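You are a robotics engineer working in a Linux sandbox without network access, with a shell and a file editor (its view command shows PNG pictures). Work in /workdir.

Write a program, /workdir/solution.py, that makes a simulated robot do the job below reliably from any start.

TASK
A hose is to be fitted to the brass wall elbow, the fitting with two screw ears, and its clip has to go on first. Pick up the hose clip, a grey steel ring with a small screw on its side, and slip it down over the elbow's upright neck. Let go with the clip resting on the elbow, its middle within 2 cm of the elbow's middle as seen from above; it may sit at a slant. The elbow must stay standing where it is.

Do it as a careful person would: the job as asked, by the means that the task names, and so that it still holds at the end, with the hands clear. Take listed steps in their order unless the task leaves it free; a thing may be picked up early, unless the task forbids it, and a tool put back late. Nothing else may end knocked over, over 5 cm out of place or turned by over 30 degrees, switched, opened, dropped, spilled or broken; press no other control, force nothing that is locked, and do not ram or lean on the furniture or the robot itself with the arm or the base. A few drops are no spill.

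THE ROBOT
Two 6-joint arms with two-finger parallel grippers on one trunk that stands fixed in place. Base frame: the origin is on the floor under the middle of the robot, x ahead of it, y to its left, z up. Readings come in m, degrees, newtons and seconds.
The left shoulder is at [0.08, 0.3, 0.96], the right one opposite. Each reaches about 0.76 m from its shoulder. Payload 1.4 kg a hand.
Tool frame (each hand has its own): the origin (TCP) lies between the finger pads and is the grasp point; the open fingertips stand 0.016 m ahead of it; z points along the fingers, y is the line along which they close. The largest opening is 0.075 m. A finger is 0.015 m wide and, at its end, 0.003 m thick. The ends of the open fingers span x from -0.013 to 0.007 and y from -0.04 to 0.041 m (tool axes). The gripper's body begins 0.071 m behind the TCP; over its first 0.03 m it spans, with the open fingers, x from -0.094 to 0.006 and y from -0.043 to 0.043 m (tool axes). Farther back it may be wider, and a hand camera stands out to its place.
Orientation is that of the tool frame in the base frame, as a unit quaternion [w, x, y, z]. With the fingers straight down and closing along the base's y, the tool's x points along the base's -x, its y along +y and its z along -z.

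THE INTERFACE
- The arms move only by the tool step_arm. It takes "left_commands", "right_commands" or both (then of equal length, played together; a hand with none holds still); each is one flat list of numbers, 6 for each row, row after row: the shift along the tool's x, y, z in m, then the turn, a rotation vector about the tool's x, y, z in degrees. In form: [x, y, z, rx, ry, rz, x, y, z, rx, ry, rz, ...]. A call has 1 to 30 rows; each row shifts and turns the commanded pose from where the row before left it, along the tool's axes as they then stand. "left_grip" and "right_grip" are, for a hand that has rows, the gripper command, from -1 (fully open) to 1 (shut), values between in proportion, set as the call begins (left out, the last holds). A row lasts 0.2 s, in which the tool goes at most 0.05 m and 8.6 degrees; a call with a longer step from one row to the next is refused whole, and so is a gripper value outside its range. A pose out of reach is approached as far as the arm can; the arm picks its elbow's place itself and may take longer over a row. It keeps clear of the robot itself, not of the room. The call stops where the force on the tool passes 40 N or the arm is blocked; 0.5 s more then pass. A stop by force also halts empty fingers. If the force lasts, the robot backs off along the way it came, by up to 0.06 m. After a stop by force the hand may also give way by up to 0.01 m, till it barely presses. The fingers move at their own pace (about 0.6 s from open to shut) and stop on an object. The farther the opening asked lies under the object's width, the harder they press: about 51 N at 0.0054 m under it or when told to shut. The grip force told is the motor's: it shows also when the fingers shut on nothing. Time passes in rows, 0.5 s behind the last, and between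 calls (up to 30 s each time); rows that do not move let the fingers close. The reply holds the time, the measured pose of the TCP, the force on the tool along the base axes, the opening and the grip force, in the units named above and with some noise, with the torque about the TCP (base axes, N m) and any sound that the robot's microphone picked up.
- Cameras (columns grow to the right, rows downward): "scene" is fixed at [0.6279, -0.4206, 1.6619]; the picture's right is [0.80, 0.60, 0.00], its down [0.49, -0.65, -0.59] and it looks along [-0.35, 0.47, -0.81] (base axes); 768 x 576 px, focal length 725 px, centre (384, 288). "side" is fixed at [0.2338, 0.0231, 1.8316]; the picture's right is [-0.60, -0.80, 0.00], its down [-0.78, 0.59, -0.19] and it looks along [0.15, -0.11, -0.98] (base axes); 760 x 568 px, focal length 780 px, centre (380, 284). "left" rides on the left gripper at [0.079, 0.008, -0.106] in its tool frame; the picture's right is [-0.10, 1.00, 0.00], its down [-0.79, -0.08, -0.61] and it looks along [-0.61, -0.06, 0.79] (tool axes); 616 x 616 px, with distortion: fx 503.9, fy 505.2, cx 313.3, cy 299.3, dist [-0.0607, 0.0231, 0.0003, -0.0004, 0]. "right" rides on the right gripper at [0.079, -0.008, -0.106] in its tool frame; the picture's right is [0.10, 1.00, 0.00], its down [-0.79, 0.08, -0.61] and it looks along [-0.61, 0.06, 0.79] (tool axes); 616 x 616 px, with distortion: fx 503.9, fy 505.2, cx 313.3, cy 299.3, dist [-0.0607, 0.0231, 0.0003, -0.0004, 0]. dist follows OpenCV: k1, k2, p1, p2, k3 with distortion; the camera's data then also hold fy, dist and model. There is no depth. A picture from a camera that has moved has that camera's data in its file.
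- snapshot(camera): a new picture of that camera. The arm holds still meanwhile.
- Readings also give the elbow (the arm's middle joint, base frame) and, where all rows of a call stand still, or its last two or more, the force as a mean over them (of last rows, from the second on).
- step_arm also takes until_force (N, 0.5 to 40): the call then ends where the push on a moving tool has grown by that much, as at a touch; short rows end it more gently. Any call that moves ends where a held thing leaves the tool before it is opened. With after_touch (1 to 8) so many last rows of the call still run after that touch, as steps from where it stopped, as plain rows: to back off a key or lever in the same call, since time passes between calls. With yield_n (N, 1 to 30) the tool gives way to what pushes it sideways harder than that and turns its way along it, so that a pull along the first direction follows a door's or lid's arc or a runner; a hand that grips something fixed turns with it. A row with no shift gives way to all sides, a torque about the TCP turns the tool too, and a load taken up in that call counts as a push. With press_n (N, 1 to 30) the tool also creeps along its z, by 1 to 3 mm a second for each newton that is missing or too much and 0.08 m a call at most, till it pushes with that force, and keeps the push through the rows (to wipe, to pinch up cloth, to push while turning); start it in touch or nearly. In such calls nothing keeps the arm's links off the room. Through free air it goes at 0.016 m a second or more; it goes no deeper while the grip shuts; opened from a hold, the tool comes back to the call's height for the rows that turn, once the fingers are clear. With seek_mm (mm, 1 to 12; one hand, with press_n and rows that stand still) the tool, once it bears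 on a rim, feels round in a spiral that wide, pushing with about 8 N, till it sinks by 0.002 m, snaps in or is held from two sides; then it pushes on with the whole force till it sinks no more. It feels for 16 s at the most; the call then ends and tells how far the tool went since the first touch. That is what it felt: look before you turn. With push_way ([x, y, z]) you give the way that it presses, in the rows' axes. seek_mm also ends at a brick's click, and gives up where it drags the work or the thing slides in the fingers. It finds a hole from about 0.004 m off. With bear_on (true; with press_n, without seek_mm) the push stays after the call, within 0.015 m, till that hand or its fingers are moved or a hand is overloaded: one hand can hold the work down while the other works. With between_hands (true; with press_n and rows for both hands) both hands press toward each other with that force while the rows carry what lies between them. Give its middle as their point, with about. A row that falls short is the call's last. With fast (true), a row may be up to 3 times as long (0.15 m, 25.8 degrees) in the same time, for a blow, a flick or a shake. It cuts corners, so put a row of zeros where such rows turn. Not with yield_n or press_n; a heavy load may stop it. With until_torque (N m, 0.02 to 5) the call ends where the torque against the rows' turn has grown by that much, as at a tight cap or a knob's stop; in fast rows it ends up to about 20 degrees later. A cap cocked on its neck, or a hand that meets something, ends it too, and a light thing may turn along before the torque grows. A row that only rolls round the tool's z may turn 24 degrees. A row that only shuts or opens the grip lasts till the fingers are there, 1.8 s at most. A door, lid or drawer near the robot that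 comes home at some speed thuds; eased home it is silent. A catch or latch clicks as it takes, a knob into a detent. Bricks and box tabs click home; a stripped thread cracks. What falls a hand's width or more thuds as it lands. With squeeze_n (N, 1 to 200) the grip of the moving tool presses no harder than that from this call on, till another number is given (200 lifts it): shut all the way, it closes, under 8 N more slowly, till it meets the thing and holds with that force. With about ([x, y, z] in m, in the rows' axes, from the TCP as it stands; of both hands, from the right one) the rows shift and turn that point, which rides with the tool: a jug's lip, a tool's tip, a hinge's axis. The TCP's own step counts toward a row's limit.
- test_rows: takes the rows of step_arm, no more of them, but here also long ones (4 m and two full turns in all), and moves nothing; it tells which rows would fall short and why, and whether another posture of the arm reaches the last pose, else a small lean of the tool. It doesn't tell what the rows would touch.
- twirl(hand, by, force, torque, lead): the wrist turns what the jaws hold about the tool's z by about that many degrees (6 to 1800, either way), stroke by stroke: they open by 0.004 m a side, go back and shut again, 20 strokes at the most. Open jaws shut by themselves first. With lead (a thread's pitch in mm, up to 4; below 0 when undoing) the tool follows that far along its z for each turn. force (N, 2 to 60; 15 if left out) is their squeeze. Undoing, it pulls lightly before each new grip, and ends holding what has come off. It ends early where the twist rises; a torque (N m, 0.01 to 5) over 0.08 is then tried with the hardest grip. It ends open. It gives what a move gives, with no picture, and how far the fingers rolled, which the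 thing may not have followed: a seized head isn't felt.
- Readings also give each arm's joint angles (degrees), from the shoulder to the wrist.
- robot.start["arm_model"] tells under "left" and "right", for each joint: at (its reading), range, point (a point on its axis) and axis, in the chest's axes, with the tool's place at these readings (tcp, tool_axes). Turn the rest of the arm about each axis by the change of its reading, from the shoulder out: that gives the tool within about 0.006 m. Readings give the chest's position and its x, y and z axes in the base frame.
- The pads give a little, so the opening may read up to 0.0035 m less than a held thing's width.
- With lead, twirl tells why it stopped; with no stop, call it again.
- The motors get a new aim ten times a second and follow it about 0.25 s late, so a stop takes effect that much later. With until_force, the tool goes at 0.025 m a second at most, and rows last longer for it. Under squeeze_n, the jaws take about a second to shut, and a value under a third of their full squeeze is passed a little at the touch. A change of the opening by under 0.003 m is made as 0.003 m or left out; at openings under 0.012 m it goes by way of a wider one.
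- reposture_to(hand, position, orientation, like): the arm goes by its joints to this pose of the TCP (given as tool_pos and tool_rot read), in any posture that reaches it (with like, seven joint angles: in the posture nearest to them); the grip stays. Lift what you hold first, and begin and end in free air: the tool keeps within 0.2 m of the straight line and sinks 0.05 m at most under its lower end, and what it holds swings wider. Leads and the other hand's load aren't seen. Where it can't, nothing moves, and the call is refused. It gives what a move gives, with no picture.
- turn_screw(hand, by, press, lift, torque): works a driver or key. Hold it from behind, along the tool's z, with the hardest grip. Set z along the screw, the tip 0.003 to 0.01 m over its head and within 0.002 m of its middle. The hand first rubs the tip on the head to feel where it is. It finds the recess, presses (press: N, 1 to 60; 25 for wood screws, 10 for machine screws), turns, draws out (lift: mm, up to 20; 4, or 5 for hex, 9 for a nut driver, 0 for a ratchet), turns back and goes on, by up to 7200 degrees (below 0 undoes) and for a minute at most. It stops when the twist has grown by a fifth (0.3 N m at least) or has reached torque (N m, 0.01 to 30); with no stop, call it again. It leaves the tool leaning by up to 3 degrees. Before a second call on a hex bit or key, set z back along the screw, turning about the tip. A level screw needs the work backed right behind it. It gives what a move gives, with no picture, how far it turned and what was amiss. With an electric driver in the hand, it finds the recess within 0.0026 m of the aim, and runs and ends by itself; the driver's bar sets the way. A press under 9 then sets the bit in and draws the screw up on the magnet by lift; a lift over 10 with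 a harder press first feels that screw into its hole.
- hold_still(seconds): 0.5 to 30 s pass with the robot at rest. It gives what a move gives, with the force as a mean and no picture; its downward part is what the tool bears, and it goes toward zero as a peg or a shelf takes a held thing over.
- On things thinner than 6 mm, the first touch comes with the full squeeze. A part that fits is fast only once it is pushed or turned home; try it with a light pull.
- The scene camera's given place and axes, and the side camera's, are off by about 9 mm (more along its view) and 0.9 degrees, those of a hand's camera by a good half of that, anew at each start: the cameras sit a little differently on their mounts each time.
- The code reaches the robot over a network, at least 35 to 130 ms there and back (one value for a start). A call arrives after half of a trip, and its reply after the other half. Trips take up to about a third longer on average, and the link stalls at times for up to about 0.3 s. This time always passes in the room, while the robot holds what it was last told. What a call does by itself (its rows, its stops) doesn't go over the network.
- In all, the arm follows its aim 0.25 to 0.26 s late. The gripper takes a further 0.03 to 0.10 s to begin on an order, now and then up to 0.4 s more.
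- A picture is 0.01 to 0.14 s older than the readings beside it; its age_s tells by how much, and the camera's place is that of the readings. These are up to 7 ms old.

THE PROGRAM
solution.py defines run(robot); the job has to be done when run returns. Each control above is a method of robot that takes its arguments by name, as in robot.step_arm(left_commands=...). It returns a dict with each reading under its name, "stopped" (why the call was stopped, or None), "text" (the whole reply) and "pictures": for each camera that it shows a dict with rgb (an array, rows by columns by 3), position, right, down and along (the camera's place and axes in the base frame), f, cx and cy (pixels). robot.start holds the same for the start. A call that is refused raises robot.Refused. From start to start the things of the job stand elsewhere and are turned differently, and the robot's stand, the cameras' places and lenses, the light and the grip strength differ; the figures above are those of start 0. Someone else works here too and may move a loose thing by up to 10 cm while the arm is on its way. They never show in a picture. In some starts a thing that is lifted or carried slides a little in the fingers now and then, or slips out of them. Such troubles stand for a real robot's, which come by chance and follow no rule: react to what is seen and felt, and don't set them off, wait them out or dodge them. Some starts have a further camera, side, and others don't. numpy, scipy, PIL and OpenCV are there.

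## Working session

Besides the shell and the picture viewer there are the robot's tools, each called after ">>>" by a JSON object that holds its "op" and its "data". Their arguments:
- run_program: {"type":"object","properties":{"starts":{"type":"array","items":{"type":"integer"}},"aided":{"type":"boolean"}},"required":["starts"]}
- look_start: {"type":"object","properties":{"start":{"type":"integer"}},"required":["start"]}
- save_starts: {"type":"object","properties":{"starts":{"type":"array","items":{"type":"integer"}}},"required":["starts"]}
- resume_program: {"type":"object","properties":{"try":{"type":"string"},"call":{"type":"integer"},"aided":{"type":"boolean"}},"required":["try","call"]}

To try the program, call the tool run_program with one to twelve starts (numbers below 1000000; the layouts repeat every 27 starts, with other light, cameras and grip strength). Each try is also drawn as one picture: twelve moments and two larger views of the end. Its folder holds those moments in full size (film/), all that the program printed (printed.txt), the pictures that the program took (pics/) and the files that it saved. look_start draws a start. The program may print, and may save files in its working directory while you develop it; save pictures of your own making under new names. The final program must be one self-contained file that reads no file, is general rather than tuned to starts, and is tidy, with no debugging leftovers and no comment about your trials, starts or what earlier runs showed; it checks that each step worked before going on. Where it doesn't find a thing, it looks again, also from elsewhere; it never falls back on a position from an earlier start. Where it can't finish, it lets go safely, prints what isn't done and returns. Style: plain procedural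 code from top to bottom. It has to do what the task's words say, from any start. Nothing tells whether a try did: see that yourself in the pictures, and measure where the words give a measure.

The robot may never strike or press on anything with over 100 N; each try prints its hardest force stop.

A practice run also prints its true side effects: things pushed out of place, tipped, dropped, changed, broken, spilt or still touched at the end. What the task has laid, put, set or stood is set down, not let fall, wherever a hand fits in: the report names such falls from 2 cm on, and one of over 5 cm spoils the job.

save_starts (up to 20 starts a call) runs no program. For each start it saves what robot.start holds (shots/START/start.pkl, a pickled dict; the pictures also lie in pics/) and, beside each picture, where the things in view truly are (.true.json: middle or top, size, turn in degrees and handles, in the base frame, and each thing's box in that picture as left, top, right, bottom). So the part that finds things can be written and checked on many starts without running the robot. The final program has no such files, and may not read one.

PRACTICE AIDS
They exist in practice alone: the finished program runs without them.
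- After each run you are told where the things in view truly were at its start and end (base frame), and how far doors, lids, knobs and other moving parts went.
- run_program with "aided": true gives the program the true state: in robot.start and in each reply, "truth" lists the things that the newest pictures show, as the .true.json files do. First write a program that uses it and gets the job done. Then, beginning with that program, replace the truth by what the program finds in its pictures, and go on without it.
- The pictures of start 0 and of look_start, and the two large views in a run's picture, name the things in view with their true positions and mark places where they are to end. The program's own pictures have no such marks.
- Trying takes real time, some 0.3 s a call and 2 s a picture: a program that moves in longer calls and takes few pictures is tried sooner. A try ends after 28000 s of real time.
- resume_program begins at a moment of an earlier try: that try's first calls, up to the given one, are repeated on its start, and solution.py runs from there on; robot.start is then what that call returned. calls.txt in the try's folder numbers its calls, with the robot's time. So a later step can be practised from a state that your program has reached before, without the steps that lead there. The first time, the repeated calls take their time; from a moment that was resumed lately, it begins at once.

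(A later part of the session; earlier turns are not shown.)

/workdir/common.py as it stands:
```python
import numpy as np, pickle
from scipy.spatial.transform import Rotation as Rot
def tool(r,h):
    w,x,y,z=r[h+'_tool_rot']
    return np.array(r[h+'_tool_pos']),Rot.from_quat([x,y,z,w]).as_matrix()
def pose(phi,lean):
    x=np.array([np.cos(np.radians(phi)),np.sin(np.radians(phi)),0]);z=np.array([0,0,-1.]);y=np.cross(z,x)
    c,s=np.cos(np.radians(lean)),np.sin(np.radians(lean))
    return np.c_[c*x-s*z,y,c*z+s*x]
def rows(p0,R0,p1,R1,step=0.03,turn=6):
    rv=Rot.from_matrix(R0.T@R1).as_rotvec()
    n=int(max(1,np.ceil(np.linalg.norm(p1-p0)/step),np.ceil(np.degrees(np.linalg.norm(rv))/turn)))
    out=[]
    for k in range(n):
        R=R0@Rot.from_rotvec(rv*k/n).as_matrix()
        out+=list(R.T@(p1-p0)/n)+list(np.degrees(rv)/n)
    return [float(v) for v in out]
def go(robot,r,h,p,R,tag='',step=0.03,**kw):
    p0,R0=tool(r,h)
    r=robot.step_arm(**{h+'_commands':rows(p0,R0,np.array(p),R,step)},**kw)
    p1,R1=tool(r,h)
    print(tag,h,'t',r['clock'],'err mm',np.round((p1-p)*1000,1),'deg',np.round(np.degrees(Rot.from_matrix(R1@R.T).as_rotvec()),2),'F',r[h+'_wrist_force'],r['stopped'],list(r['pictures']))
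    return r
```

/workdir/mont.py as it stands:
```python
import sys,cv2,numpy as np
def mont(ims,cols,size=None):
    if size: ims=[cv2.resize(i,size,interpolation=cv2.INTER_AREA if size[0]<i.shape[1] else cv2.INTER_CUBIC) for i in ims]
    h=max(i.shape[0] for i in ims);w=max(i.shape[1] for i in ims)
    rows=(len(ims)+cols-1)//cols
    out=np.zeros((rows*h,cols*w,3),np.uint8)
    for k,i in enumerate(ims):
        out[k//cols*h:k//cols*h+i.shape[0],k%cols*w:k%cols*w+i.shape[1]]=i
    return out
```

```bash
cd /workdir; cat $(ls -d runs/* | tail -1)/printed.txt
```

```text
up right t 1.6 err mm [-1.5 -0.2 -4. ] deg [-0.23  0.69  0.11] F [-1.3, 0.5, -2.8] None []
to right t 4.9 err mm [-27.  -30.5   1.9] deg [-1.24  4.09 -3.06] F [0.4, -0.3, -0.2] None []
to right t 5.7 err mm [-21.6 -26.4  19.8] deg [ 0.49  0.93 -2.91] F [-3.7, -2.0, 0.7] None []
hold cmd [0. 0. 0.] lag [-0.4  0.  -5.7] [-0.4  0.7  0. ] F [-2.2, -2.1, 0.4] 7.3
hold cmd [0. 0. 0.] lag [-0.4  0.1 -5.7] [-0.4  0.7  0. ] F [-2.5, -0.9, 0.1] 8.9
step n10 z0 cmd [  0.   0. -20.] lag [ -3.2  -0.8 -17.3] [-1.2  2.2  0.2] F [5.7, 2.0, 1.3] 11.6
hold cmd [  0.   0. -20.] lag [ -3.2  -0.7 -17.3] [-1.2  2.3  0.2] F [4.8, 2.4, 0.7] 13.2
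step n1 z0 cmd [  0.   0. -21.] lag [ -3.2  -0.8 -16.4] [-1.2  2.3  0.2] F [3.5, 2.0, 1.0] 14.0
step n1 z0 cmd [  0.   0. -22.] lag [ -2.9  -0.7 -16.5] [-1.2  2.2  0.2] F [5.6, 3.2, 2.5] 14.9
step n1 z0 cmd [  0.   0. -23.] lag [ -3.4  -1.  -18. ] [-1.2  2.4  0.2] F [4.8, 2.7, 2.0] 15.7
step n1 z0 cmd [  0.   0. -24.] lag [ -3.2  -0.9 -17. ] [-1.2  2.3  0.2] F [6.0, 2.9, 2.0] 16.5
step n1 z0 cmd [  0.   0. -25.] lag [ -2.9  -0.7 -16.3] [-1.2  2.2  0.2] F [5.2, 2.8, 1.9] 17.4
step n1 z0 cmd [  0.   0. -24.] lag [ -3.3  -0.9 -17.7] [-1.2  2.3  0.2] F [7.0, 3.7, 2.5] 18.2
step n1 z0 cmd [  0.   0. -23.] lag [ -3.1  -0.8 -18.7] [-1.2  2.4  0.2] F [-0.8, -0.6, -1.0] 19.0
step n1 z0 cmd [  0.   0. -22.] lag [ -2.9  -0.6 -19.4] [-1.2  2.3  0.2] F [-1.6, -1.3, -2.8] 19.9
step n1 z0 cmd [  0.   0. -21.] lag [ -2.8  -0.5 -18.9] [-1.2  2.2  0.2] F [-1.6, -0.5, -2.3] 20.7
step n1 z0 cmd [  0.   0. -20.] lag [ -2.6  -0.1 -17.4] [-1.1  2.1  0.2] F [-6.6, -3.1, -3.5] 21.5
step n1 z0 cmd [  0.   0. -19.] lag [ -2.3  -0.5 -17.9] [-1.   2.   0.2] F [-3.0, -0.5, -2.5] 22.4
step n1 z0 cmd [  1.   0. -19.] lag [ -2.3  -0.5 -13.1] [-0.9  1.5  0.2] F [-3.0, -1.6, -1.6] 23.2
step n1 z0 cmd [  2.   0. -19.] lag [ -3.3  -0.5 -13. ] [-0.9  1.5  0.2] F [-2.8, -1.4, -1.5] 24.0
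step n1 z0 cmd [  3.   0. -19.] lag [ -3.4  -0.3 -10.5] [-0.7  1.3  0.1] F [-4.4, -2.6, -2.4] 24.9
step n1 z0 cmd [  4.   0. -19.] lag [-3.7  0.  -8.1] [-0.6  1.1  0.1] F [-5.3, -2.8, -1.5] 25.7
step n1 z0 cmd [  5.   0. -19.] lag [-2.6  0.5 -6.8] [-0.5  1.   0.2] F [-5.8, -3.0, -1.9] 26.5
step n1 z0 cmd [  5.   1. -19.] lag [-2.7  0.2 -6.8] [-0.6  1.1  0.3] F [-5.2, -2.6, -1.8] 27.4
step n1 z0 cmd [  5.   2. -19.] lag [-2.6 -0.8 -6.8] [-0.6  1.1  0.3] F [-3.8, -2.4, -1.4] 28.2
step n1 z0 cmd [  5.   3. -19.] lag [-3.2 -1.  -6.6] [-0.7  1.   0.2] F [-0.6, 0.4, 0.7] 29.0
step n1 z0 cmd [  5.   4. -19.] lag [-2.9 -1.3 -7.8] [-0.7  1.1  0.2] F [-4.7, -3.2, -0.6] 29.9
step n1 z0 cmd [  5.   5. -19.] lag [-2.9 -2.2 -7.7] [-0.7  1.1  0.2] F [-5.1, -2.4, -2.0] 30.7
step n1 z0 cmd [  5.   4. -19.] lag [-1.9 -0.9 -7.8] [-0.7  1.1  0.3] F [4.8, 2.9, 2.1] 31.6
step n1 z0 cmd [  5.   3. -19.] lag [-1.9  0.  -8.2] [-0.7  1.1  0.3] F [-1.3, -0.4, -0.2] 32.5
step n1 z0 cmd [  5.   2. -19.] lag [ -2.5   0.  -10.9] [-0.9  1.4  0.2] F [1.7, 1.8, 1.5] 33.3
step n1 z0 cmd [  5.   1. -19.] lag [ -2.5   1.  -11. ] [-0.9  1.4  0.2] F [2.1, 0.9, 1.0] 34.1
step n1 z0 cmd [  5.   0. -19.] lag [ -3.4   0.9 -14.6] [-1.1  1.8  0.2] F [3.1, 1.8, 1.0] 34.9
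step n1 z0 cmd [  5.   0. -39.] lag [ -5.6  -0.8 -23.2] [-1.6  2.9  0.3] F [5.3, 2.8, 0.3] 35.8
hold cmd [  5.   0. -39.] lag [ -6.4  -1.1 -24.7] [-1.7  3.1  0.2] F [-3.0, -1.0, -3.3] 37.4
step n10 z3 cmd [ 5.  0. -9.] lag [ -3.    0.8 -11. ] [-0.9  1.4  0.2] F [3.3, 1.9, 1.5] 40.6
step n5 z3 cmd [  5.   0. -29.] lag [ -7.1  -1.5 -26.2] [-2.   3.5  0.3] F [-2.7, -0.8, -2.4] 42.9
step n5 z3 cmd [  5.   0. -39.] lag [ -4.2  -0.4 -18.3] [-1.4  2.4  0.2] F [6.9, 4.1, 2.4] 45.1
step n5 z3 cmd [  5.   0. -44.] lag [ -4.   -0.7 -18.3] [-1.3  2.4  0.3] F [6.7, 3.0, 1.7] 47.3
step n5 z3 cmd [  5.  10. -44.] lag [-3.1 -1.4 -8.7] [-0.8  1.1  0.8] F [-6.2, -4.1, -2.5] 49.5
step n5 z3 cmd [ -5.  10. -44.] lag [ -2.7  -2.7 -18.8] [-1.4  2.3  0.8] F [6.1, 4.2, 1.6] 51.8
step n5 z3 cmd [  5.   0. -44.] lag [-3.1  0.7 -8.5] [-0.9  1.   0.3] F [-6.0, -2.2, -1.7] 54.0
```

View /workdir/runs/004_start8/film.png

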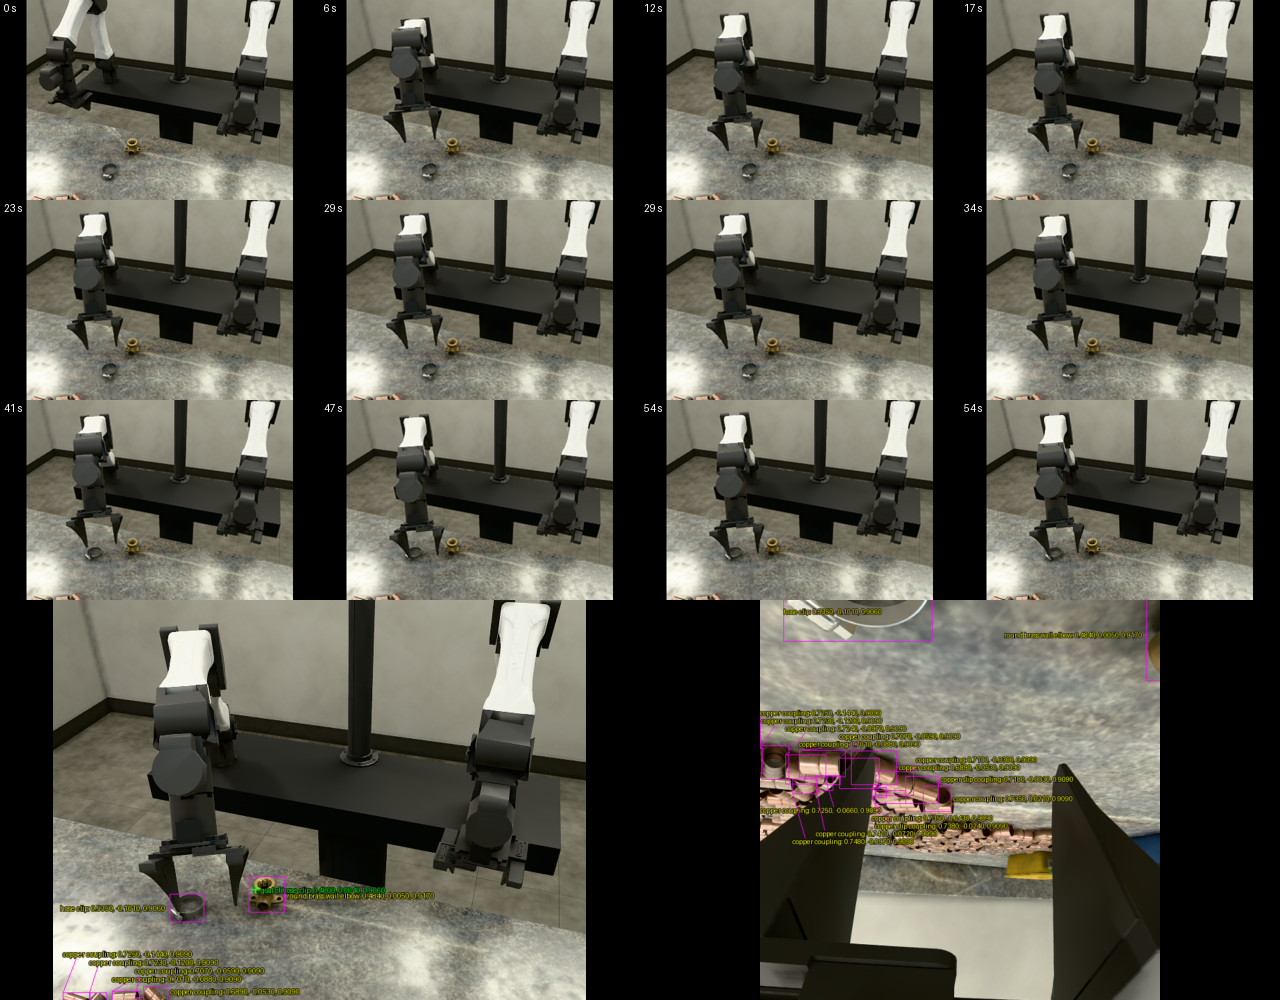

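```bash
cd /workdir; cat >> common.py <<'E'
J=[0,1,3,4,5,6]
def fk(m,q):
    R=np.eye(3);t=np.array([0,0,.96]);P=[];A=[]
    for k,j in enumerate(J):
        a=np.array(m['axis'][j]);a=a/np.linalg.norm(a);p=np.array(m['point'][j])
        P.append(R@p+t);A.append(R@a)
        Q=Rot.from_rotvec(a*np.radians(q[k]-m['at'][j])).as_matrix();t=t+R@(p-Q@p);R=R@Q
    return R@np.array(m['tcp'])+t,R@Rot.from_matrix(np.array(m['tool_axes']).T).as_matrix(),np.array(P),np.array(A)
def ik(m,p,R,q0=None,margin=3):
    lo=np.array([m['range'][j][0] for j in J])+margin;hi=np.array([m['range'][j][1] for j in J])-margin
    q=np.array([m['at'][j] for j in J]) if q0 is None else np.array(q0,float)
    for it in range(60):
        x,Q,P,A=fk(m,q)
        e=np.r_[p-x,0.2*Rot.from_matrix(R@Q.T).as_rotvec()]
        if np.linalg.norm(e)<2e-5: return q,True
        Jm=np.vstack([np.cross(A,x-P).T,0.2*A.T])
        d=np.degrees(Jm.T@np.linalg.solve(Jm@Jm.T+1e-5*np.eye(6),e))
        d*=min(1,20/np.abs(d).max())
        q=np.clip(q+d,lo,hi)
    return q,False
E
cat common.py > solution.py; cat >> solution.py <<'E'
def run(robot):
    r=robot.start
    h='right';m=r['arm_model'][h]
    p,R=tool(r,h)
    cmd=[p,R];log=[]
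    def to(p,R,tag,n=None,z=0,step=.03):
        nonlocal r
        if n: step=np.linalg.norm(p-cmd[0])/n+1e-7
        r=robot.step_arm(right_commands=rows(cmd[0],cmd[1],p,R,step)+[0]*6*z)
        cmd[:]=p,R
        log.append((tag,ik(m,p,R)[0],p,R,{k:v for k,v in r.items() if k!='pictures'}))
    to(p+[0,0,.13],R,'up')
    to(np.array([.56,-.2,1.0]),pose(190,-33),'to')
    q0=log[-1][1].copy()
    def toq(q,tag,**k):
        x,Q,_,_=fk(m,q);to(x,Q,tag,**k)
    s=np.array([1,1,1,1,1,1.])
    for a in list(np.arange(0,3,.25))+list(np.arange(3,-3,-.25))+list(np.arange(-3,.1,.25)):
        toq(q0+a*s,'ramp',n=1)
    for n,z in ((1,0),(3,0),(8,0),(3,3)):
        for a in (3,6,3,0,-3,0):
            toq(q0+a*s,f'n{n}z{z}',n=n,z=z)
            toq(q0+a*s,'still',n=1)
    pickle.dump(log,open('log.pkl','wb'))
E
```

```text
(no output)
```

>>> {"op": "run_program", "data": {"starts": [1,2]}}

```text
start 1: the program ran to its end; ended at 107 s after 99 calls; force stops 1, the hardest at 40 N; side effects: none; picture: runs/005_start1/film.png
truly, at the start (base frame, m): hose clip middle [0.551, 0.003, 0.906], turned -51.0 degrees; round brass wall elbow middle [0.501, 0.218, 0.917], turned -44.0 degrees; left door of the right cupboard middle [0.429, -0.201, 0.505], turned to 0.0 degrees (shut 0.0, open 108.0); right door of the left cupboard middle [0.429, 0.201, 0.505], turned to 0.0 degrees (shut 0.0, open 108.0); copper coupling middle [0.725, -0.144, 0.909], turned -90.0 degrees; tee bin middle [0.735, 0.425, 0.926], turned -90.0 degrees; copper coupling middle [0.701, -0.088, 0.909], turned -67.0 degrees
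truly, at the end (base frame, m): hose clip middle [0.551, 0.003, 0.906], turned -51.0 degrees; round brass wall elbow middle [0.501, 0.218, 0.917], turned -44.0 degrees; copper coupling middle [0.725, -0.144, 0.909], turned -90.0 degrees; copper coupling middle [0.723, -0.12, 0.909], turned 178.0 degrees; copper coupling middle [0.701, -0.088, 0.909], turned -67.0 degrees; copper coupling middle [0.747, -0.147, 0.909], turned -71.0 degrees; copper coupling middle [0.724, -0.097, 0.909], turned -90.0 degrees; copper coupling middle [0.76, -0.194, 0.909], turned -93.0 degrees; copper coupling middle [0.689, -0.053, 0.909], turned -113.0 degrees; copper coupling middle [0.707, -0.059, 0.909], turned -111.0 degrees; copper slip coupling middle [0.769, -0.167, 0.909], turned -163.0 degrees; copper coupling middle [0.766, -0.144, 0.909], turned -73.0 degrees; copper coupling middle [0.725, -0.066, 0.909], turned -112.0 degrees; copper coupling middle [0.748, -0.097, 0.909], turned -168.0 degrees; copper coupling middle [0.761, -0.117, 0.909], turned -72.0 degrees; copper coupling middle [0.741, -0.072, 0.909], turned -114.0 degrees
truly, parts that move: left door of the right cupboard turns from 0 (shut) to 108 (open) degrees: 0 at the start, 0 to 0 on the way, 0 at the end; right door of the left cupboard turns from 0 (shut) to 108 (open) degrees: 0 at the start, 0 to 0 on the way, 0 at the end

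start 2: the program ran to its end; ended at 102 s after 99 calls; force stops 0; side effects: none; picture: runs/005_start2/film.png
truly, at the start (base frame, m): hose clip middle [0.538, 0.034, 0.906], turned 168.0 degrees; round brass wall elbow middle [0.556, 0.17, 0.917], turned 163.0 degrees; right door of the left cupboard middle [0.429, 0.251, 0.505], turned to 0.0 degrees (shut 0.0, open 108.0); left door of the right cupboard middle [0.429, -0.151, 0.505], turned to 0.0 degrees (shut 0.0, open 108.0); scale power key middle [0.735, -0.38, 0.947], slid to -0.0 (shut 0.0, open 0.002)
truly, at the end (base frame, m): hose clip middle [0.538, 0.034, 0.906], turned 168.0 degrees; round brass wall elbow middle [0.556, 0.17, 0.917], turned 163.0 degrees; copper coupling middle [0.725, -0.094, 0.909], turned -90.0 degrees; copper coupling middle [0.723, -0.07, 0.909], turned 178.0 degrees; copper coupling middle [0.76, -0.144, 0.909], turned -93.0 degrees; copper coupling middle [0.747, -0.097, 0.909], turned -71.0 degrees; copper coupling middle [0.701, -0.038, 0.909], turned -67.0 degrees; copper coupling middle [0.724, -0.047, 0.909], turned -90.0 degrees; copper slip coupling middle [0.769, -0.117, 0.909], turned -163.0 degrees; copper coupling middle [0.766, -0.094, 0.909], turned -73.0 degrees; copper coupling middle [0.689, -0.003, 0.909], turned -113.0 degrees; scale power key middle [0.735, -0.38, 0.947], slid to -0.0 (shut 0.0, open 0.002); copper coupling middle [0.79, -0.135, 0.909], turned -58.0 degrees; copper coupling middle [0.707, -0.009, 0.909], turned -111.0 degrees; copper coupling middle [0.761, -0.067, 0.909], turned -72.0 degrees; copper coupling middle [0.748, -0.047, 0.909], turned -168.0 degrees
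truly, parts that move: right door of the left cupboard turns from 0 (shut) to 108 (open) degrees: 0 at the start, 0 to 0 on the way, 0 at the end; left door of the right cupboard turns from 0 (shut) to 108 (open) degrees: 0 at the start, 0 to 0 on the way, 0 at the end; scale power key slides from 0 (shut) to 2 (open) mm: -0 at the start, -0 to -0 on the way, -0 at the end; tare key slides from 0 (shut) to 2 (open) mm: -0 at the start, -0 to -0 on the way, -0 at the end
```

```bash
cd /workdir; cat > plot.py <<'E'
import numpy as np,cv2
def plot(series,w=900,h=260,title='',ylim=None):
    im=np.full((h,w,3),255,np.uint8)
    ally=np.concatenate([np.asarray(s[1],float) for s in series]);allx=np.concatenate([np.asarray(s[0],float) for s in series])
    y0,y1=ylim or (ally.min(),ally.max());x0,x1=allx.min(),allx.max()
    X=lambda x:int(45+(x-x0)/(x1-x0+1e-9)*(w-55));Y=lambda y:int(h-15-(y-y0)/(y1-y0+1e-9)*(h-30))
    for y in np.linspace(y0,y1,5):
        cv2.line(im,(45,Y(y)),(w,Y(y)),(220,220,220));cv2.putText(im,'%.2f'%y,(0,Y(y)+4),0,.4,(0,0,0))
    cols=[(255,0,0),(0,0,255),(0,150,0),(200,0,200),(0,150,200),(100,100,100)]
    for k,s in enumerate(series):
        P=[(X(x),Y(y)) for x,y in zip(s[0],s[1])]
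        if len(s)<3: cv2.polylines(im,[np.array(P)],False,cols[k%6])
        for p in P: cv2.circle(im,p,2,cols[k%6],-1)
    cv2.putText(im,title,(50,12),0,.45,(0,0,0))
    return im
E
python3 -c "
import pickle
from common import *
from plot import *
from mont import mont
ims=[]
D=[]
for s in (1,2):
    L=pickle.load(open(f'runs/005_start{s}/log.pkl','rb'))
    for i,l in enumerate(L):
        if l[4]['stopped']: print(s,i,l[0],l[2],l[4]['right_tool_pos'],l[4]['stopped'])
    qc=np.array([l[1] for l in L])[1:];q=np.array([np.array(l[4]['right_joint angles'])[J] for l in L])[1:]
    D.append((qc,q));print(qc[0])
for j in range(6):
    x=np.arange(len(qc))
    ims.append(plot([(x,(qc[:,j]-qc[0,j])/4)]+[(x,np.clip(b[:,j]-a[:,j],-3,3)) for a,b in D],title=f'joint {j}: cmd/4 blue, lag start1 red, start2 green'))
cv2.imwrite('v/m1.png',mont(ims,2))
"
```

```text
1 53 n1z0 [ 0.50515083 -0.17481904  0.91334544] [0.5123, -0.1754, 0.9253] stopped in row 2 (right hand): the force on the tool passed its limit at 40 N (the readings are from after the stop); the commanded pose is now the measured one
[11.45670624 34.12148133 58.90601949 53.97985025 90.79194723  1.22387724]
[11.46350786 34.14644435 58.87323615 53.98979435 90.79300737  1.21978665]
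```

View /workdir/v/m1.png

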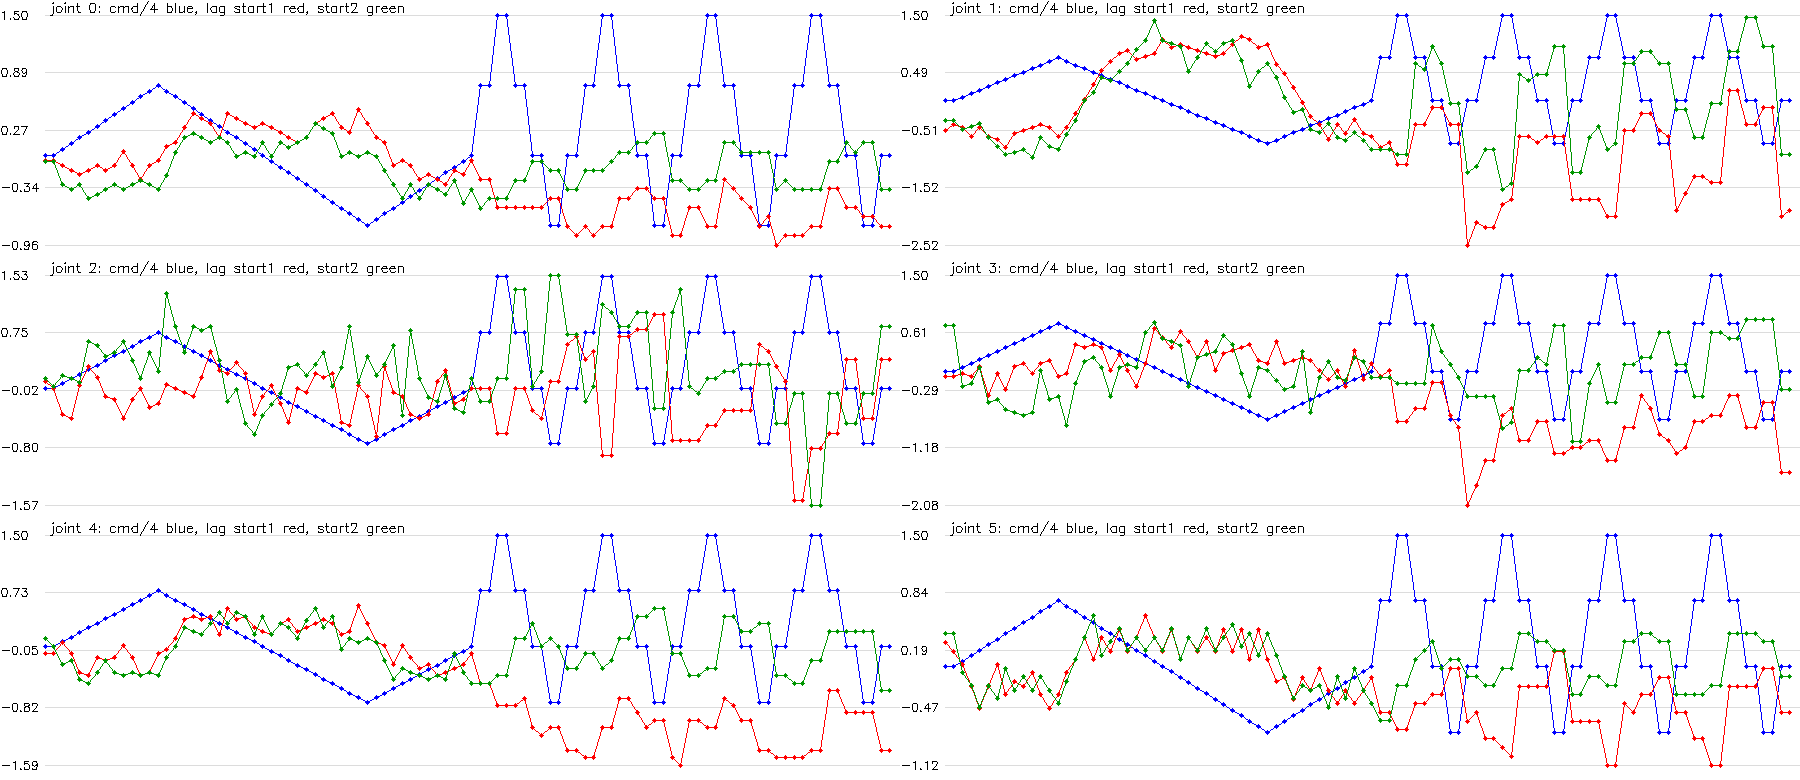

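```bash
cd /workdir; python3 -c "
import pickle
from common import *
np.set_printoptions(precision=1,suppress=True,linewidth=200)
L=pickle.load(open(f'runs/005_start2/log.pkl','rb'))
m=pickle.load(open('shots/2/start.pkl','rb'))['arm_model']['right']
prev=None
for l in L[1:40]+L[50:75]:
    r=l[4];p,R=tool(r,'right');q=np.array(r['right_joint angles'])[J]
    x,Q,P,A=fk(m,q)
    Jm=np.vstack([np.cross(A,x-P).T,A.T])
    tau=-Jm.T@np.r_[r['right_wrist_force'],r['right_torque']]
    print(l[0],'dq',q-(q if prev is None else prev),'lag',q-l[1],'e',(p-l[2])*1e3,'fk',(x-p)*1e3,'tau',tau[:4])
    prev=q
"
```

```text
to dq [0. 0. 0. 0. 0. 0.] lag [-0.1 -0.3  0.1  0.7  0.1  0.4] e [-3.1 -1.2  1. ] fk [-0.2 -0.1  0. ] tau [ 0.3 -2.  -3.6 -2.8]
ramp dq [ 0.   0.  -0.1  0.  -0.1  0. ] lag [-0.1 -0.3  0.   0.7  0.   0.4] e [-2.8 -1.   1.6] fk [-0.2  0.1  0. ] tau [ 0.5 -0.8 -1.8 -1.5]
ramp dq [ 0.   0.1  0.4 -0.7  0.  -0.2] lag [-0.3 -0.5  0.2 -0.2 -0.2 -0.1] e [ 0.7 -2.6  3.4] fk [-0.2  0.6  0.1] tau [-0.1  0.8  1.   0.6]
ramp dq [0.2 0.3 0.2 0.3 0.3 0.1] lag [-0.4 -0.4  0.1 -0.2 -0.2 -0.2] e [ 0.6 -2.2  3.4] fk [-0.  -0.5 -0.1] tau [1.  0.9 1.4 1.1]
ramp dq [0.3 0.3 0.2 0.5 0.  0. ] lag [-0.3 -0.4  0.1  0.1 -0.4 -0.5] e [-0.3 -2.2  2.4] fk [-0.   0.3  0.4] tau [ 0.6 -1.1 -1.6 -1.1]
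ramp dq [ 0.1  0.   0.8 -0.3  0.2  0.5] lag [-0.5 -0.6  0.6 -0.5 -0.5 -0.2] e [ 0.3 -2.6  2.6] fk [-0.2 -0.2 -0.1] tau [-0.  -0.7 -1.9 -1.7]
ramp dq [0.3 0.1 0.2 0.3 0.4 0.1] lag [-0.4 -0.8  0.6 -0.4 -0.3 -0.4] e [ 0.4 -2.9  4.3] fk [-0.3 -0.  -0.3] tau [ 0.3 -0.3 -1.1 -1. ]
ramp dq [0.3 0.1 0.1 0.1 0.4 0.6] lag [-0.4 -0.9  0.4 -0.6 -0.2 -0. ] e [ 1.2 -2.2  6.3] fk [-0.  -0.3 -0. ] tau [0.1 0.9 0.7 0.2]
ramp dq [0.3 0.3 0.3 0.2 0.1 0. ] lag [-0.3 -0.9  0.5 -0.6 -0.3 -0.3] e [ 1.2 -1.8  5.6] fk [-0.1  0.1 -0. ] tau [ 0.  -0.1 -1.3 -1.4]
ramp dq [0.2 0.3 0.4 0.2 0.2 0.4] lag [-0.4 -0.8  0.6 -0.7 -0.4 -0.1] e [ 1.  -1.9  4.9] fk [-0.1 -0.  -0.5] tau [ 0.5 -1.4 -3.  -2.5]
ramp dq [0.3 0.1 0.  0.3 0.3 0.1] lag [-0.3 -1.   0.4 -0.6 -0.3 -0.3] e [ 1.3 -1.4  6.5] fk [ 0.2 -0.3  0.4] tau [ 0.3  0.2 -0.3 -0.4]
ramp dq [0.3 0.6 0.  0.9 0.2 0.4] lag [-0.3 -0.6  0.1  0.  -0.4 -0.1] e [-0.1 -1.7  4.5] fk [-0.1  0.4  0. ] tau [0.5 1.4 2.  1.3]
ramp dq [ 0.2  0.1  0.6 -0.2  0.3  0.1] lag [-0.3 -0.8  0.5 -0.4 -0.3 -0.3] e [ 0.4 -2.1  4.5] fk [ 0.   0.2 -0.1] tau [-0.2  0.3  0.2  0. ]
ramp dq [0.2 0.2 0.  0.3 0.2 0.1] lag [-0.4 -0.8  0.2 -0.4 -0.4 -0.4] e [ 1.6 -1.8  6.1] fk [-0.3 -0.2  0. ] tau [-0.4  0.6  0.  -0.3]
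ramp dq [-0.1  0.   0.8 -0.7  0.   0. ] lag [-0.2 -0.6  1.3 -0.8 -0.1 -0.2] e [-0.8 -1.9 -0.7] fk [-0.2  0.1 -0.5] tau [ 0.4 -0.6 -1.2 -1. ]
ramp dq [ 0.   0.  -0.7  0.4 -0.1  0. ] lag [ 0.  -0.3  0.8 -0.2  0.   0.1] e [-1.9 -0.5 -0.9] fk [-0.4  0.3 -0.6] tau [0.2 0.3 0.6 0.5]
ramp dq [-0.1  0.1 -0.6  0.1  0.   0. ] lag [0.2 0.  0.5 0.2 0.3 0.3] e [-2.5 -0.2 -2.6] fk [-0.   0.7 -0.3] tau [-0.1 -1.2 -1.9 -1.4]
ramp dq [-0.2 -0.1  0.1 -0.2 -0.3  0. ] lag [0.2 0.2 0.8 0.2 0.2 0.6] e [-4.2  1.  -6. ] fk [ 0.1 -0.  -0.1] tau [ 0.4 -1.2 -1.2 -0.6]
ramp dq [-0.3  0.  -0.3 -0.4 -0.3 -0.7] lag [0.2 0.4 0.8 0.1 0.2 0.1] e [-3.3  0.3 -7.7] fk [ 0.1  0.3 -0.1] tau [-0.5  0.1  1.1  1.1]
ramp dq [-0.3 -0.3 -0.2 -0.7 -0.1 -0.1] lag [ 0.1  0.4  0.8 -0.4  0.3  0.3] e [-1.   0.7 -6.9] fk [-0.3 -0.5 -0.2] tau [-0.3 -1.5 -2.1 -1.4]
ramp dq [-0.2 -0.1 -0.7  0.2 -0.1 -0.1] lag [0.2 0.5 0.4 0.1 0.5 0.4] e [-1.6  0.5 -6.8] fk [ 0.1 -0.2  0.4] tau [ 0.  -1.2 -1.4 -0.8]
ramp dq [-0.3 -0.1 -0.8 -0.2 -0.4 -0.5] lag [ 0.1  0.7 -0.2  0.1  0.3  0.2] e [ 0.6  0.8 -5. ] fk [-0.4 -0.3  0.4] tau [-0.4  1.   2.9  2.6]
ramp dq [-0.4  0.  -0.1 -0.3 -0.1 -0.1] lag [-0.   0.9 -0.   0.1  0.5  0.3] e [ 0.2 -0.7 -7.6] fk [ 0.2 -0.4  0.1] tau [ 0.1 -0.1  0.2  0.3]
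ramp dq [-0.2 -0.1 -0.7  0.3 -0.3 -0.4] lag [ 0.   1.1 -0.5  0.6  0.4  0.2] e [-0.1 -0.3 -7. ] fk [-0.2 -0.4 -0.1] tau [-0.6  0.2  1.9  2. ]
ramp dq [-0.3  0.1 -0.4 -0.1 -0.5 -0.1] lag [-0.   1.4 -0.6  0.8  0.2  0.3] e [-0.2 -0.5 -9.1] fk [ 0.   0.2 -0.4] tau [-0.  -0.9 -1.  -0.5]
ramp dq [-0.1 -0.6  0.  -0.5  0.  -0.4] lag [ 0.1  1.1 -0.4  0.5  0.4  0.2] e [ 0.   0.3 -7.6] fk [-0.2 -0.2  0. ] tau [-0.7  0.9  2.4  2.1]
ramp dq [-0.4 -0.3 -0.1 -0.3 -0.5  0. ] lag [-0.   1.  -0.2  0.5  0.2  0.4] e [-0.2  0.2 -7.6] fk [-0.2 -0.5 -0.4] tau [-0.3  0.1  1.2  1.2]
ramp dq [-0.1 -0.3 -0.1 -0.3 -0.1 -0.6] lag [ 0.1  1.  -0.1  0.4  0.3  0.1] e [-0.5  0.3 -8.2] fk [-0.2 -0.1 -0.2] tau [-0.9 -1.6 -1.8 -1.1]
ramp dq [-0.3 -0.7  0.1 -0.9 -0.3  0. ] lag [ 0.1  0.5  0.3 -0.2  0.3  0.3] e [ 0.1  0.3 -6.4] fk [0.4 0.1 0.8] tau [-0.6  0.6  1.5  1.3]
ramp dq [-0.2  0.  -0.2  0.2 -0.4 -0.4] lag [0.1 0.8 0.3 0.2 0.1 0.2] e [-1.   0.8 -9.2] fk [-0.2 -0.   0.3] tau [ 0.2 -0.   0.   0.1]
ramp dq [-0.2  0.  -0.4 -0.2  0.   0. ] lag [0.2 1.  0.2 0.3 0.4 0.4] e [-0.7  1.1 -9.9] fk [ 0.  -0.2 -0.4] tau [-0.3 -2.1 -3.  -2.1]
ramp dq [-0.1 -0.4 -0.1 -0.2 -0.1 -0.5] lag [0.3 0.9 0.3 0.3 0.5 0.2] e [ -1.5   1.5 -10.5] fk [-0.  -0.1  0.4] tau [-0.3  0.7  2.1  1.9]
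ramp dq [-0.3 -0.1 -0.1  0.  -0.5 -0.1] lag [0.3 1.  0.5 0.6 0.3 0.3] e [ -2.5   1.7 -12.9] fk [-0.2 -0.1  0.1] tau [ 0.1 -1.7 -2.3 -1.6]
ramp dq [-0.3 -0.2 -0.7 -0.4 -0.1 -0.1] lag [0.2 1.1 0.  0.4 0.4 0.5] e [ -0.6   1.  -10.3] fk [-0.   0.2  0.1] tau [-0.4 -0.9 -0.9 -0.6]
ramp dq [-0.5 -0.6  0.  -0.7 -0.7 -0.5] lag [-0.   0.7  0.3 -0.  -0.   0.2] e [ 0.1  0.8 -7.8] fk [ 0.2 -0.6 -0.1] tau [-0.2  0.6  1.6  1.4]
ramp dq [-0.2 -0.7  0.3 -0.6 -0.1 -0.1] lag [ 0.   0.3  0.8 -0.4  0.1  0.4] e [-0.5 -0.1 -6.7] fk [0.1 0.4 0. ] tau [-0.3 -0.7 -0.3  0.1]
ramp dq [-0.3  0.  -1.   0.2 -0.3 -0.5] lag [-0.   0.5  0.1  0.1  0.1  0.1] e [ 0.3 -0.3 -5.4] fk [0.1 0.1 0.4] tau [-0.5  1.6  3.4  2.9]
ramp dq [-0.2 -0.1  0.1 -0.3 -0.2  0. ] lag [0.  0.7 0.4 0.  0.1 0.4] e [-0.4  0.8 -8.5] fk [ 0.3 -0.5 -0. ] tau [-0.4  0.4  1.9  1.9]
ramp dq [0.2 0.  0.  0.1 0.2 0. ] lag [-0.   0.4  0.2 -0.1  0.1  0.1] e [ 0.8 -0.4 -4.2] fk [-0.1  0.3 -0.1] tau [0.3 0.7 2.5 2.4]
ramp dq [2.4 1.5 2.7 2.8 2.2 2.2] lag [-0.4 -0.8  0.1 -0.1 -0.5 -0.4] e [ 0.  -2.5  6. ] fk [-0.3  0.3  0.6] tau [0.7 1.1 1.2 0.7]
n1z0 dq [2.8 3.  2.7 3.  3.  2.8] lag [-0.6 -0.8 -0.2 -0.1 -0.5 -0.6] e [ 1.7 -3.3  7.8] fk [ 0.1 -0.2  0.2] tau [ 0.3  0.1 -0.6 -0.8]
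still dq [0.1 0.  0.  0.  0.  0. ] lag [-0.5 -0.8 -0.2 -0.1 -0.5 -0.6] e [ 1.5 -3.   7.7] fk [0.1 0.4 0.3] tau [0.1 0.2 0.3 0.2]
n1z0 dq [3.  2.9 3.3 2.9 3.1 3.4] lag [-0.5 -0.9  0.1 -0.2 -0.4 -0.2] e [ 1.8 -2.6  5.9] fk [-0.2  0.2  0.8] tau [ 0.3 -0.6 -2.  -1.7]
still dq [0. 0. 0. 0. 0. 0.] lag [-0.5 -0.9  0.1 -0.2 -0.4 -0.2] e [ 1.7 -2.7  5.9] fk [-0.1  0.3  0.8] tau [ 0.   0.  -0.3 -0.3]
n1z0 dq [-2.8 -1.4 -1.8 -3.  -2.5 -2.7] lag [-0.3  0.7  1.3 -0.2  0.1  0.1] e [ -3.7  -3.  -11.7] fk [-0.1 -0.5 -0.5] tau [-0.2 -0.8 -0.5 -0.1]
still dq [ 0.  -0.1  0.   0.   0.   0.1] lag [-0.3  0.6  1.3 -0.2  0.1  0.2] e [ -3.6  -3.1 -11.5] fk [-0.2 -0.3  0.2] tau [-0.3 -0.8 -0.1  0.4]
n1z0 dq [-2.8 -2.6 -4.3 -2.1 -2.8 -2.9] lag [-0.1  1.   0.   0.7  0.3  0.3] e [-1.9 -1.3 -9.6] fk [-0.1 -0.4  0.2] tau [-0.5 -2.2 -2.6 -1.6]
still dq [ 0.  -0.3  0.2 -0.4 -0.3 -0.3] lag [-0.1  0.7  0.2  0.3  0.  -0. ] e [-1.1 -1.5 -7.5] fk [-0.3  0.6  0.1] tau [-0.2  1.5  3.5  3. ]
n1z0 dq [-3.1 -3.7 -1.7 -3.2 -2.9 -2.9] lag [-0.2 -0.   1.5  0.1  0.1  0.1] e [-3.9 -2.1 -9.6] fk [ 0.  -0.2 -0. ] tau [0.1 1.1 2.7 2.3]
still dq [ 0.   0.   0.  -0.2 -0.1  0. ] lag [-0.2 -0.   1.5 -0.1  0.   0.1] e [-3.  -2.4 -8.7] fk [-0.2  0.5 -0.5] tau [-0.5  0.2  0.6  0.6]
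n1z0 dq [2.8 1.8 2.2 2.7 2.7 2.8] lag [-0.4 -1.2  0.7 -0.4 -0.3 -0.1] e [-1.2 -2.9  6.8] fk [0.1 0.2 0.1] tau [ 0.4 -1.  -2.7 -2.4]
still dq [0.  0.1 0.  0.  0.  0. ] lag [-0.4 -1.1  0.7 -0.4 -0.3 -0.1] e [-1.2 -3.   5.6] fk [0.1 0.3 0.5] tau [ 0.5  0.  -0.8 -0.9]
n3z0 dq [3.2 3.3 2.1 3.  3.2 2.9] lag [-0.2 -0.8 -0.2 -0.4 -0.1 -0.2] e [ 2.5 -0.8  8.1] fk [-0.   0.1  0.2] tau [0.1 1.5 2.  1.3]
still dq [0.  0.  0.2 0.  0.  0. ] lag [-0.2 -0.8  0.  -0.4 -0.1 -0.2] e [ 2.1 -0.6  7.4] fk [-0.3 -0.2 -0.2] tau [0.5 0.8 0.8 0.4]
n3z0 dq [3.  2.3 4.1 2.5 2.8 3.2] lag [-0.2 -1.5  1.1 -0.9 -0.3 -0. ] e [ 0.5 -0.4  7. ] fk [-0.4 -0.1 -0.2] tau [ 0.2 -0.5 -1.6 -1.3]
still dq [ 0.1  0.1 -0.1  0.1  0.1  0. ] lag [-0.1 -1.4  1.  -0.8 -0.2 -0. ] e [-0.2 -0.3  6. ] fk [0.2 0.3 0.5] tau [ 0.4  0.1 -0.2 -0.2]
n3z0 dq [-2.9 -1.1 -3.2 -2.2 -2.7 -2.6] lag [0.  0.5 0.8 0.  0.1 0.4] e [-3.5 -0.2 -8.1] fk [ 0.2 -0.3  0. ] tau [-0.  -1.7 -2.1 -1.3]
still dq [ 0.  -0.1  0.   0.   0.   0. ] lag [0.  0.4 0.8 0.  0.1 0.4] e [-3.4 -0.3 -7.9] fk [ 0.2 -0.2  0.6] tau [-0.2 -1.1 -0.7 -0.1]
n3z0 dq [-2.9 -2.9 -2.8 -2.8 -2.7 -3.1] lag [0.1 0.5 1.  0.2 0.4 0.3] e [ -3.6   0.1 -10.1] fk [-0.2 -0.6 -0.2] tau [-0.3 -1.9 -2.3 -1.5]
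still dq [ 0.   0.   0.  -0.1  0.   0. ] lag [0.1 0.5 1.  0.1 0.4 0.3] e [-3.5 -0.1 -9.8] fk [ 0.1 -0.3 -0.3] tau [-0.3 -0.7 -0.3  0.1]
n3z0 dq [-2.9 -2.5 -4.3 -2.4 -2.9 -3.1] lag [ 0.2  1.  -0.3  0.7  0.5  0.2] e [-0.5  0.7 -8.2] fk [-0.1  0.1 -0. ] tau [-0.4  0.4  1.6  1.6]
still dq [0. 0. 0. 0. 0. 0.] lag [ 0.2  1.  -0.3  0.7  0.5  0.2] e [-0.5  0.7 -8.3] fk [-0.1  0.1  0.1] tau [-0.4 -0.2  0.1  0.3]
n3z0 dq [2.5 0.8 4.3 1.2 2.4 2.5] lag [-0.3 -1.2  1.  -1.1 -0.1 -0.3] e [ 0.8 -2.   6.4] fk [-0.2 -0.2 -0.1] tau [0.4 1.4 2.1 1.5]
still dq [0.  0.  0.3 0.  0.  0. ] lag [-0.3 -1.2  1.3 -1.1 -0.1 -0.3] e [-0.3 -2.   4.8] fk [-0.  -0.4 -0.3] tau [0.3 1.  0.9 0.4]
```

```bash
cd /workdir; cat common.py > solution.py; cat >> solution.py <<'E'
def run(robot):
    r=robot.start;log=[]
    for hh in ('right','left'):
        p,R=tool(r,hh)
        r=go(robot,r,hh,p+[0,0,.13],R,'up')
    r=go(robot,r,'right',[.42,-.12,1.02],pose(180,-25),'r')
    for y,x in ((.08,.42),(.10,.35)):
        r=go(robot,r,'left',[x,y,1.06],pose(90,-40),'l')
        for g in (-1,1):
            r=robot.step_arm(right_commands=[0]*6,right_grip=g)
            log.append((r,robot.snapshot(camera='left'),robot.snapshot(camera='right')))
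    pickle.dump(log,open('log.pkl','wb'))
E
python3 -c "
from common import *
m=pickle.load(open('shots/0/start.pkl','rb'))['arm_model']
print(ik(m['right'],np.array([.42,-.12,1.02]),pose(180,-25)),ik(m['left'],np.array([.42,.08,1.06]),pose(90,-40)),ik(m['left'],np.array([.35,.10,1.06]),pose(90,-40)))"
```

```text
(array([ 28.62605289,  17.53741267,  75.70340899,  64.49818647,
       101.67961697,  26.329651  ]), True) (array([ 22.18940966,  24.44347787,  59.39520934,  78.57645665,
        53.47863931, -61.96844683]), True) (array([ 23.62209591,   6.25678857,  82.93455491,  72.22420936,
        53.92329454, -60.27895946]), True)
```

>>> {"op": "run_program", "data": {"starts": [0], "aided": true}}

```text
start 0: the program ran to its end; ended at 16 s after 17 calls; force stops 0; side effects: none; picture: runs/006_start0/film.png
truly, at the start (base frame, m): hose clip middle [0.489, -0.164, 0.906], turned -37.0 degrees; round brass wall elbow middle [0.446, 0.045, 0.917], turned 90.0 degrees; left door of the right cupboard middle [0.429, -0.201, 0.505], turned to 0.0 degrees (shut 0.0, open 108.0); right door of the left cupboard middle [0.429, 0.201, 0.505], turned to 0.0 degrees (shut 0.0, open 108.0); copper coupling middle [0.725, -0.144, 0.909], turned -90.0 degrees; copper coupling middle [0.701, -0.088, 0.909], turned -67.0 degrees
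truly, at the end (base frame, m): hose clip middle [0.489, -0.164, 0.906], turned -37.0 degrees; round brass wall elbow middle [0.446, 0.045, 0.917], turned 90.0 degrees; copper coupling middle [0.689, -0.053, 0.909], turned -113.0 degrees; copper coupling middle [0.701, -0.088, 0.909], turned -67.0 degrees; copper coupling middle [0.707, -0.059, 0.909], turned -111.0 degrees; copper coupling middle [0.723, -0.12, 0.909], turned 178.0 degrees; copper coupling middle [0.725, -0.144, 0.909], turned -90.0 degrees; copper coupling middle [0.724, -0.097, 0.909], turned -90.0 degrees; copper coupling middle [0.71, -0.03, 0.909], turned -109.0 degrees; copper coupling middle [0.725, -0.066, 0.909], turned -112.0 degrees; copper slip coupling middle [0.718, -0.003, 0.909], turned -110.0 degrees; copper coupling middle [0.735, -0.043, 0.909], turned 167.0 degrees; copper coupling middle [0.741, -0.072, 0.909], turned -114.0 degrees; copper coupling middle [0.747, -0.147, 0.909], turned -71.0 degrees; copper coupling middle [0.748, -0.097, 0.909], turned -168.0 degrees; copper slip coupling middle [0.738, -0.024, 0.909], turned 164.0 degrees
truly, parts that move: left door of the right cupboard turns from 0 (shut) to 108 (open) degrees: 0 at the start, 0 to 0 on the way, 0 at the end; right door of the left cupboard turns from 0 (shut) to 108 (open) degrees: 0 at the start, 0 to 0 on the way, 0 at the end
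up right t 1.6 err mm [-1.2  0.6 -4.8] deg [-0.    0.92  0.12] F [-3.2, -1.1, -3.3] None []
up left t 3.2 err mm [-0.7  0.4 -3.3] deg [0.   0.57 0.11] F [-4.9, 0.8, -3.9] None []
r right t 5.5 err mm [ 0.1 -2.4  5.7] deg [ 0.14 -0.41 -0.09] F [2.7, 0.6, 2.0] None []
l left t 9.4 err mm [-0.4  2.   5.1] deg [ 0.31 -0.76  0.28] F [-6.8, 1.8, -5.7] None []
l left t 12.9 err mm [ 3.4 -0.8 -2. ] deg [-0.05  0.4  -0.32] F [4.8, -1.0, 2.8] None []
```

```bash
cd /workdir; python3 -c "
from mont import *
from common import *
import glob
d=sorted(glob.glob('runs/*'))[-1]
L=pickle.load(open(d+'/log.pkl','rb'))
ims=[]
for r,s,s2 in L:
    P=s['pictures']['left'];im=np.clip((P['rgb'][:,:,::-1]/255.)**.5*255,0,255).astype(np.uint8)
    im=cv2.resize(im,None,fx=1.5,fy=1.5,interpolation=cv2.INTER_CUBIC)
    p,R=tool(r,'right');w=r['right_grip_width']
    Rc=np.array([P['right'],P['down'],P['along']]);K=np.array([[P['f'],0,P['cx']],[0,P['fy'],P['cy']],[0,0,1]])
    def pr(X): return cv2.projectPoints(((p+np.array(X)@R.T-P['position'])@Rc.T),np.zeros(3),np.zeros(3),K,P['dist'])[0][:,0]*1.5
    for a,b,c in (([0,w/2,0],[.02,w/2,0],(0,0,255)),([0,w/2,0],[0,w/2,.02],(255,0,0)),([0.079,-.008,-.106],[.073,-.008,-.098],(0,255,0))):
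        u=pr([a,b]).astype(int);cv2.line(im,tuple(u[0]),tuple(u[1]),c,1)
    ims.append(im[::-1,::-1])
cv2.imwrite('v/m1.jpg',mont([ims[0],ims[3]],2))
"
```

```text
(no output)
```

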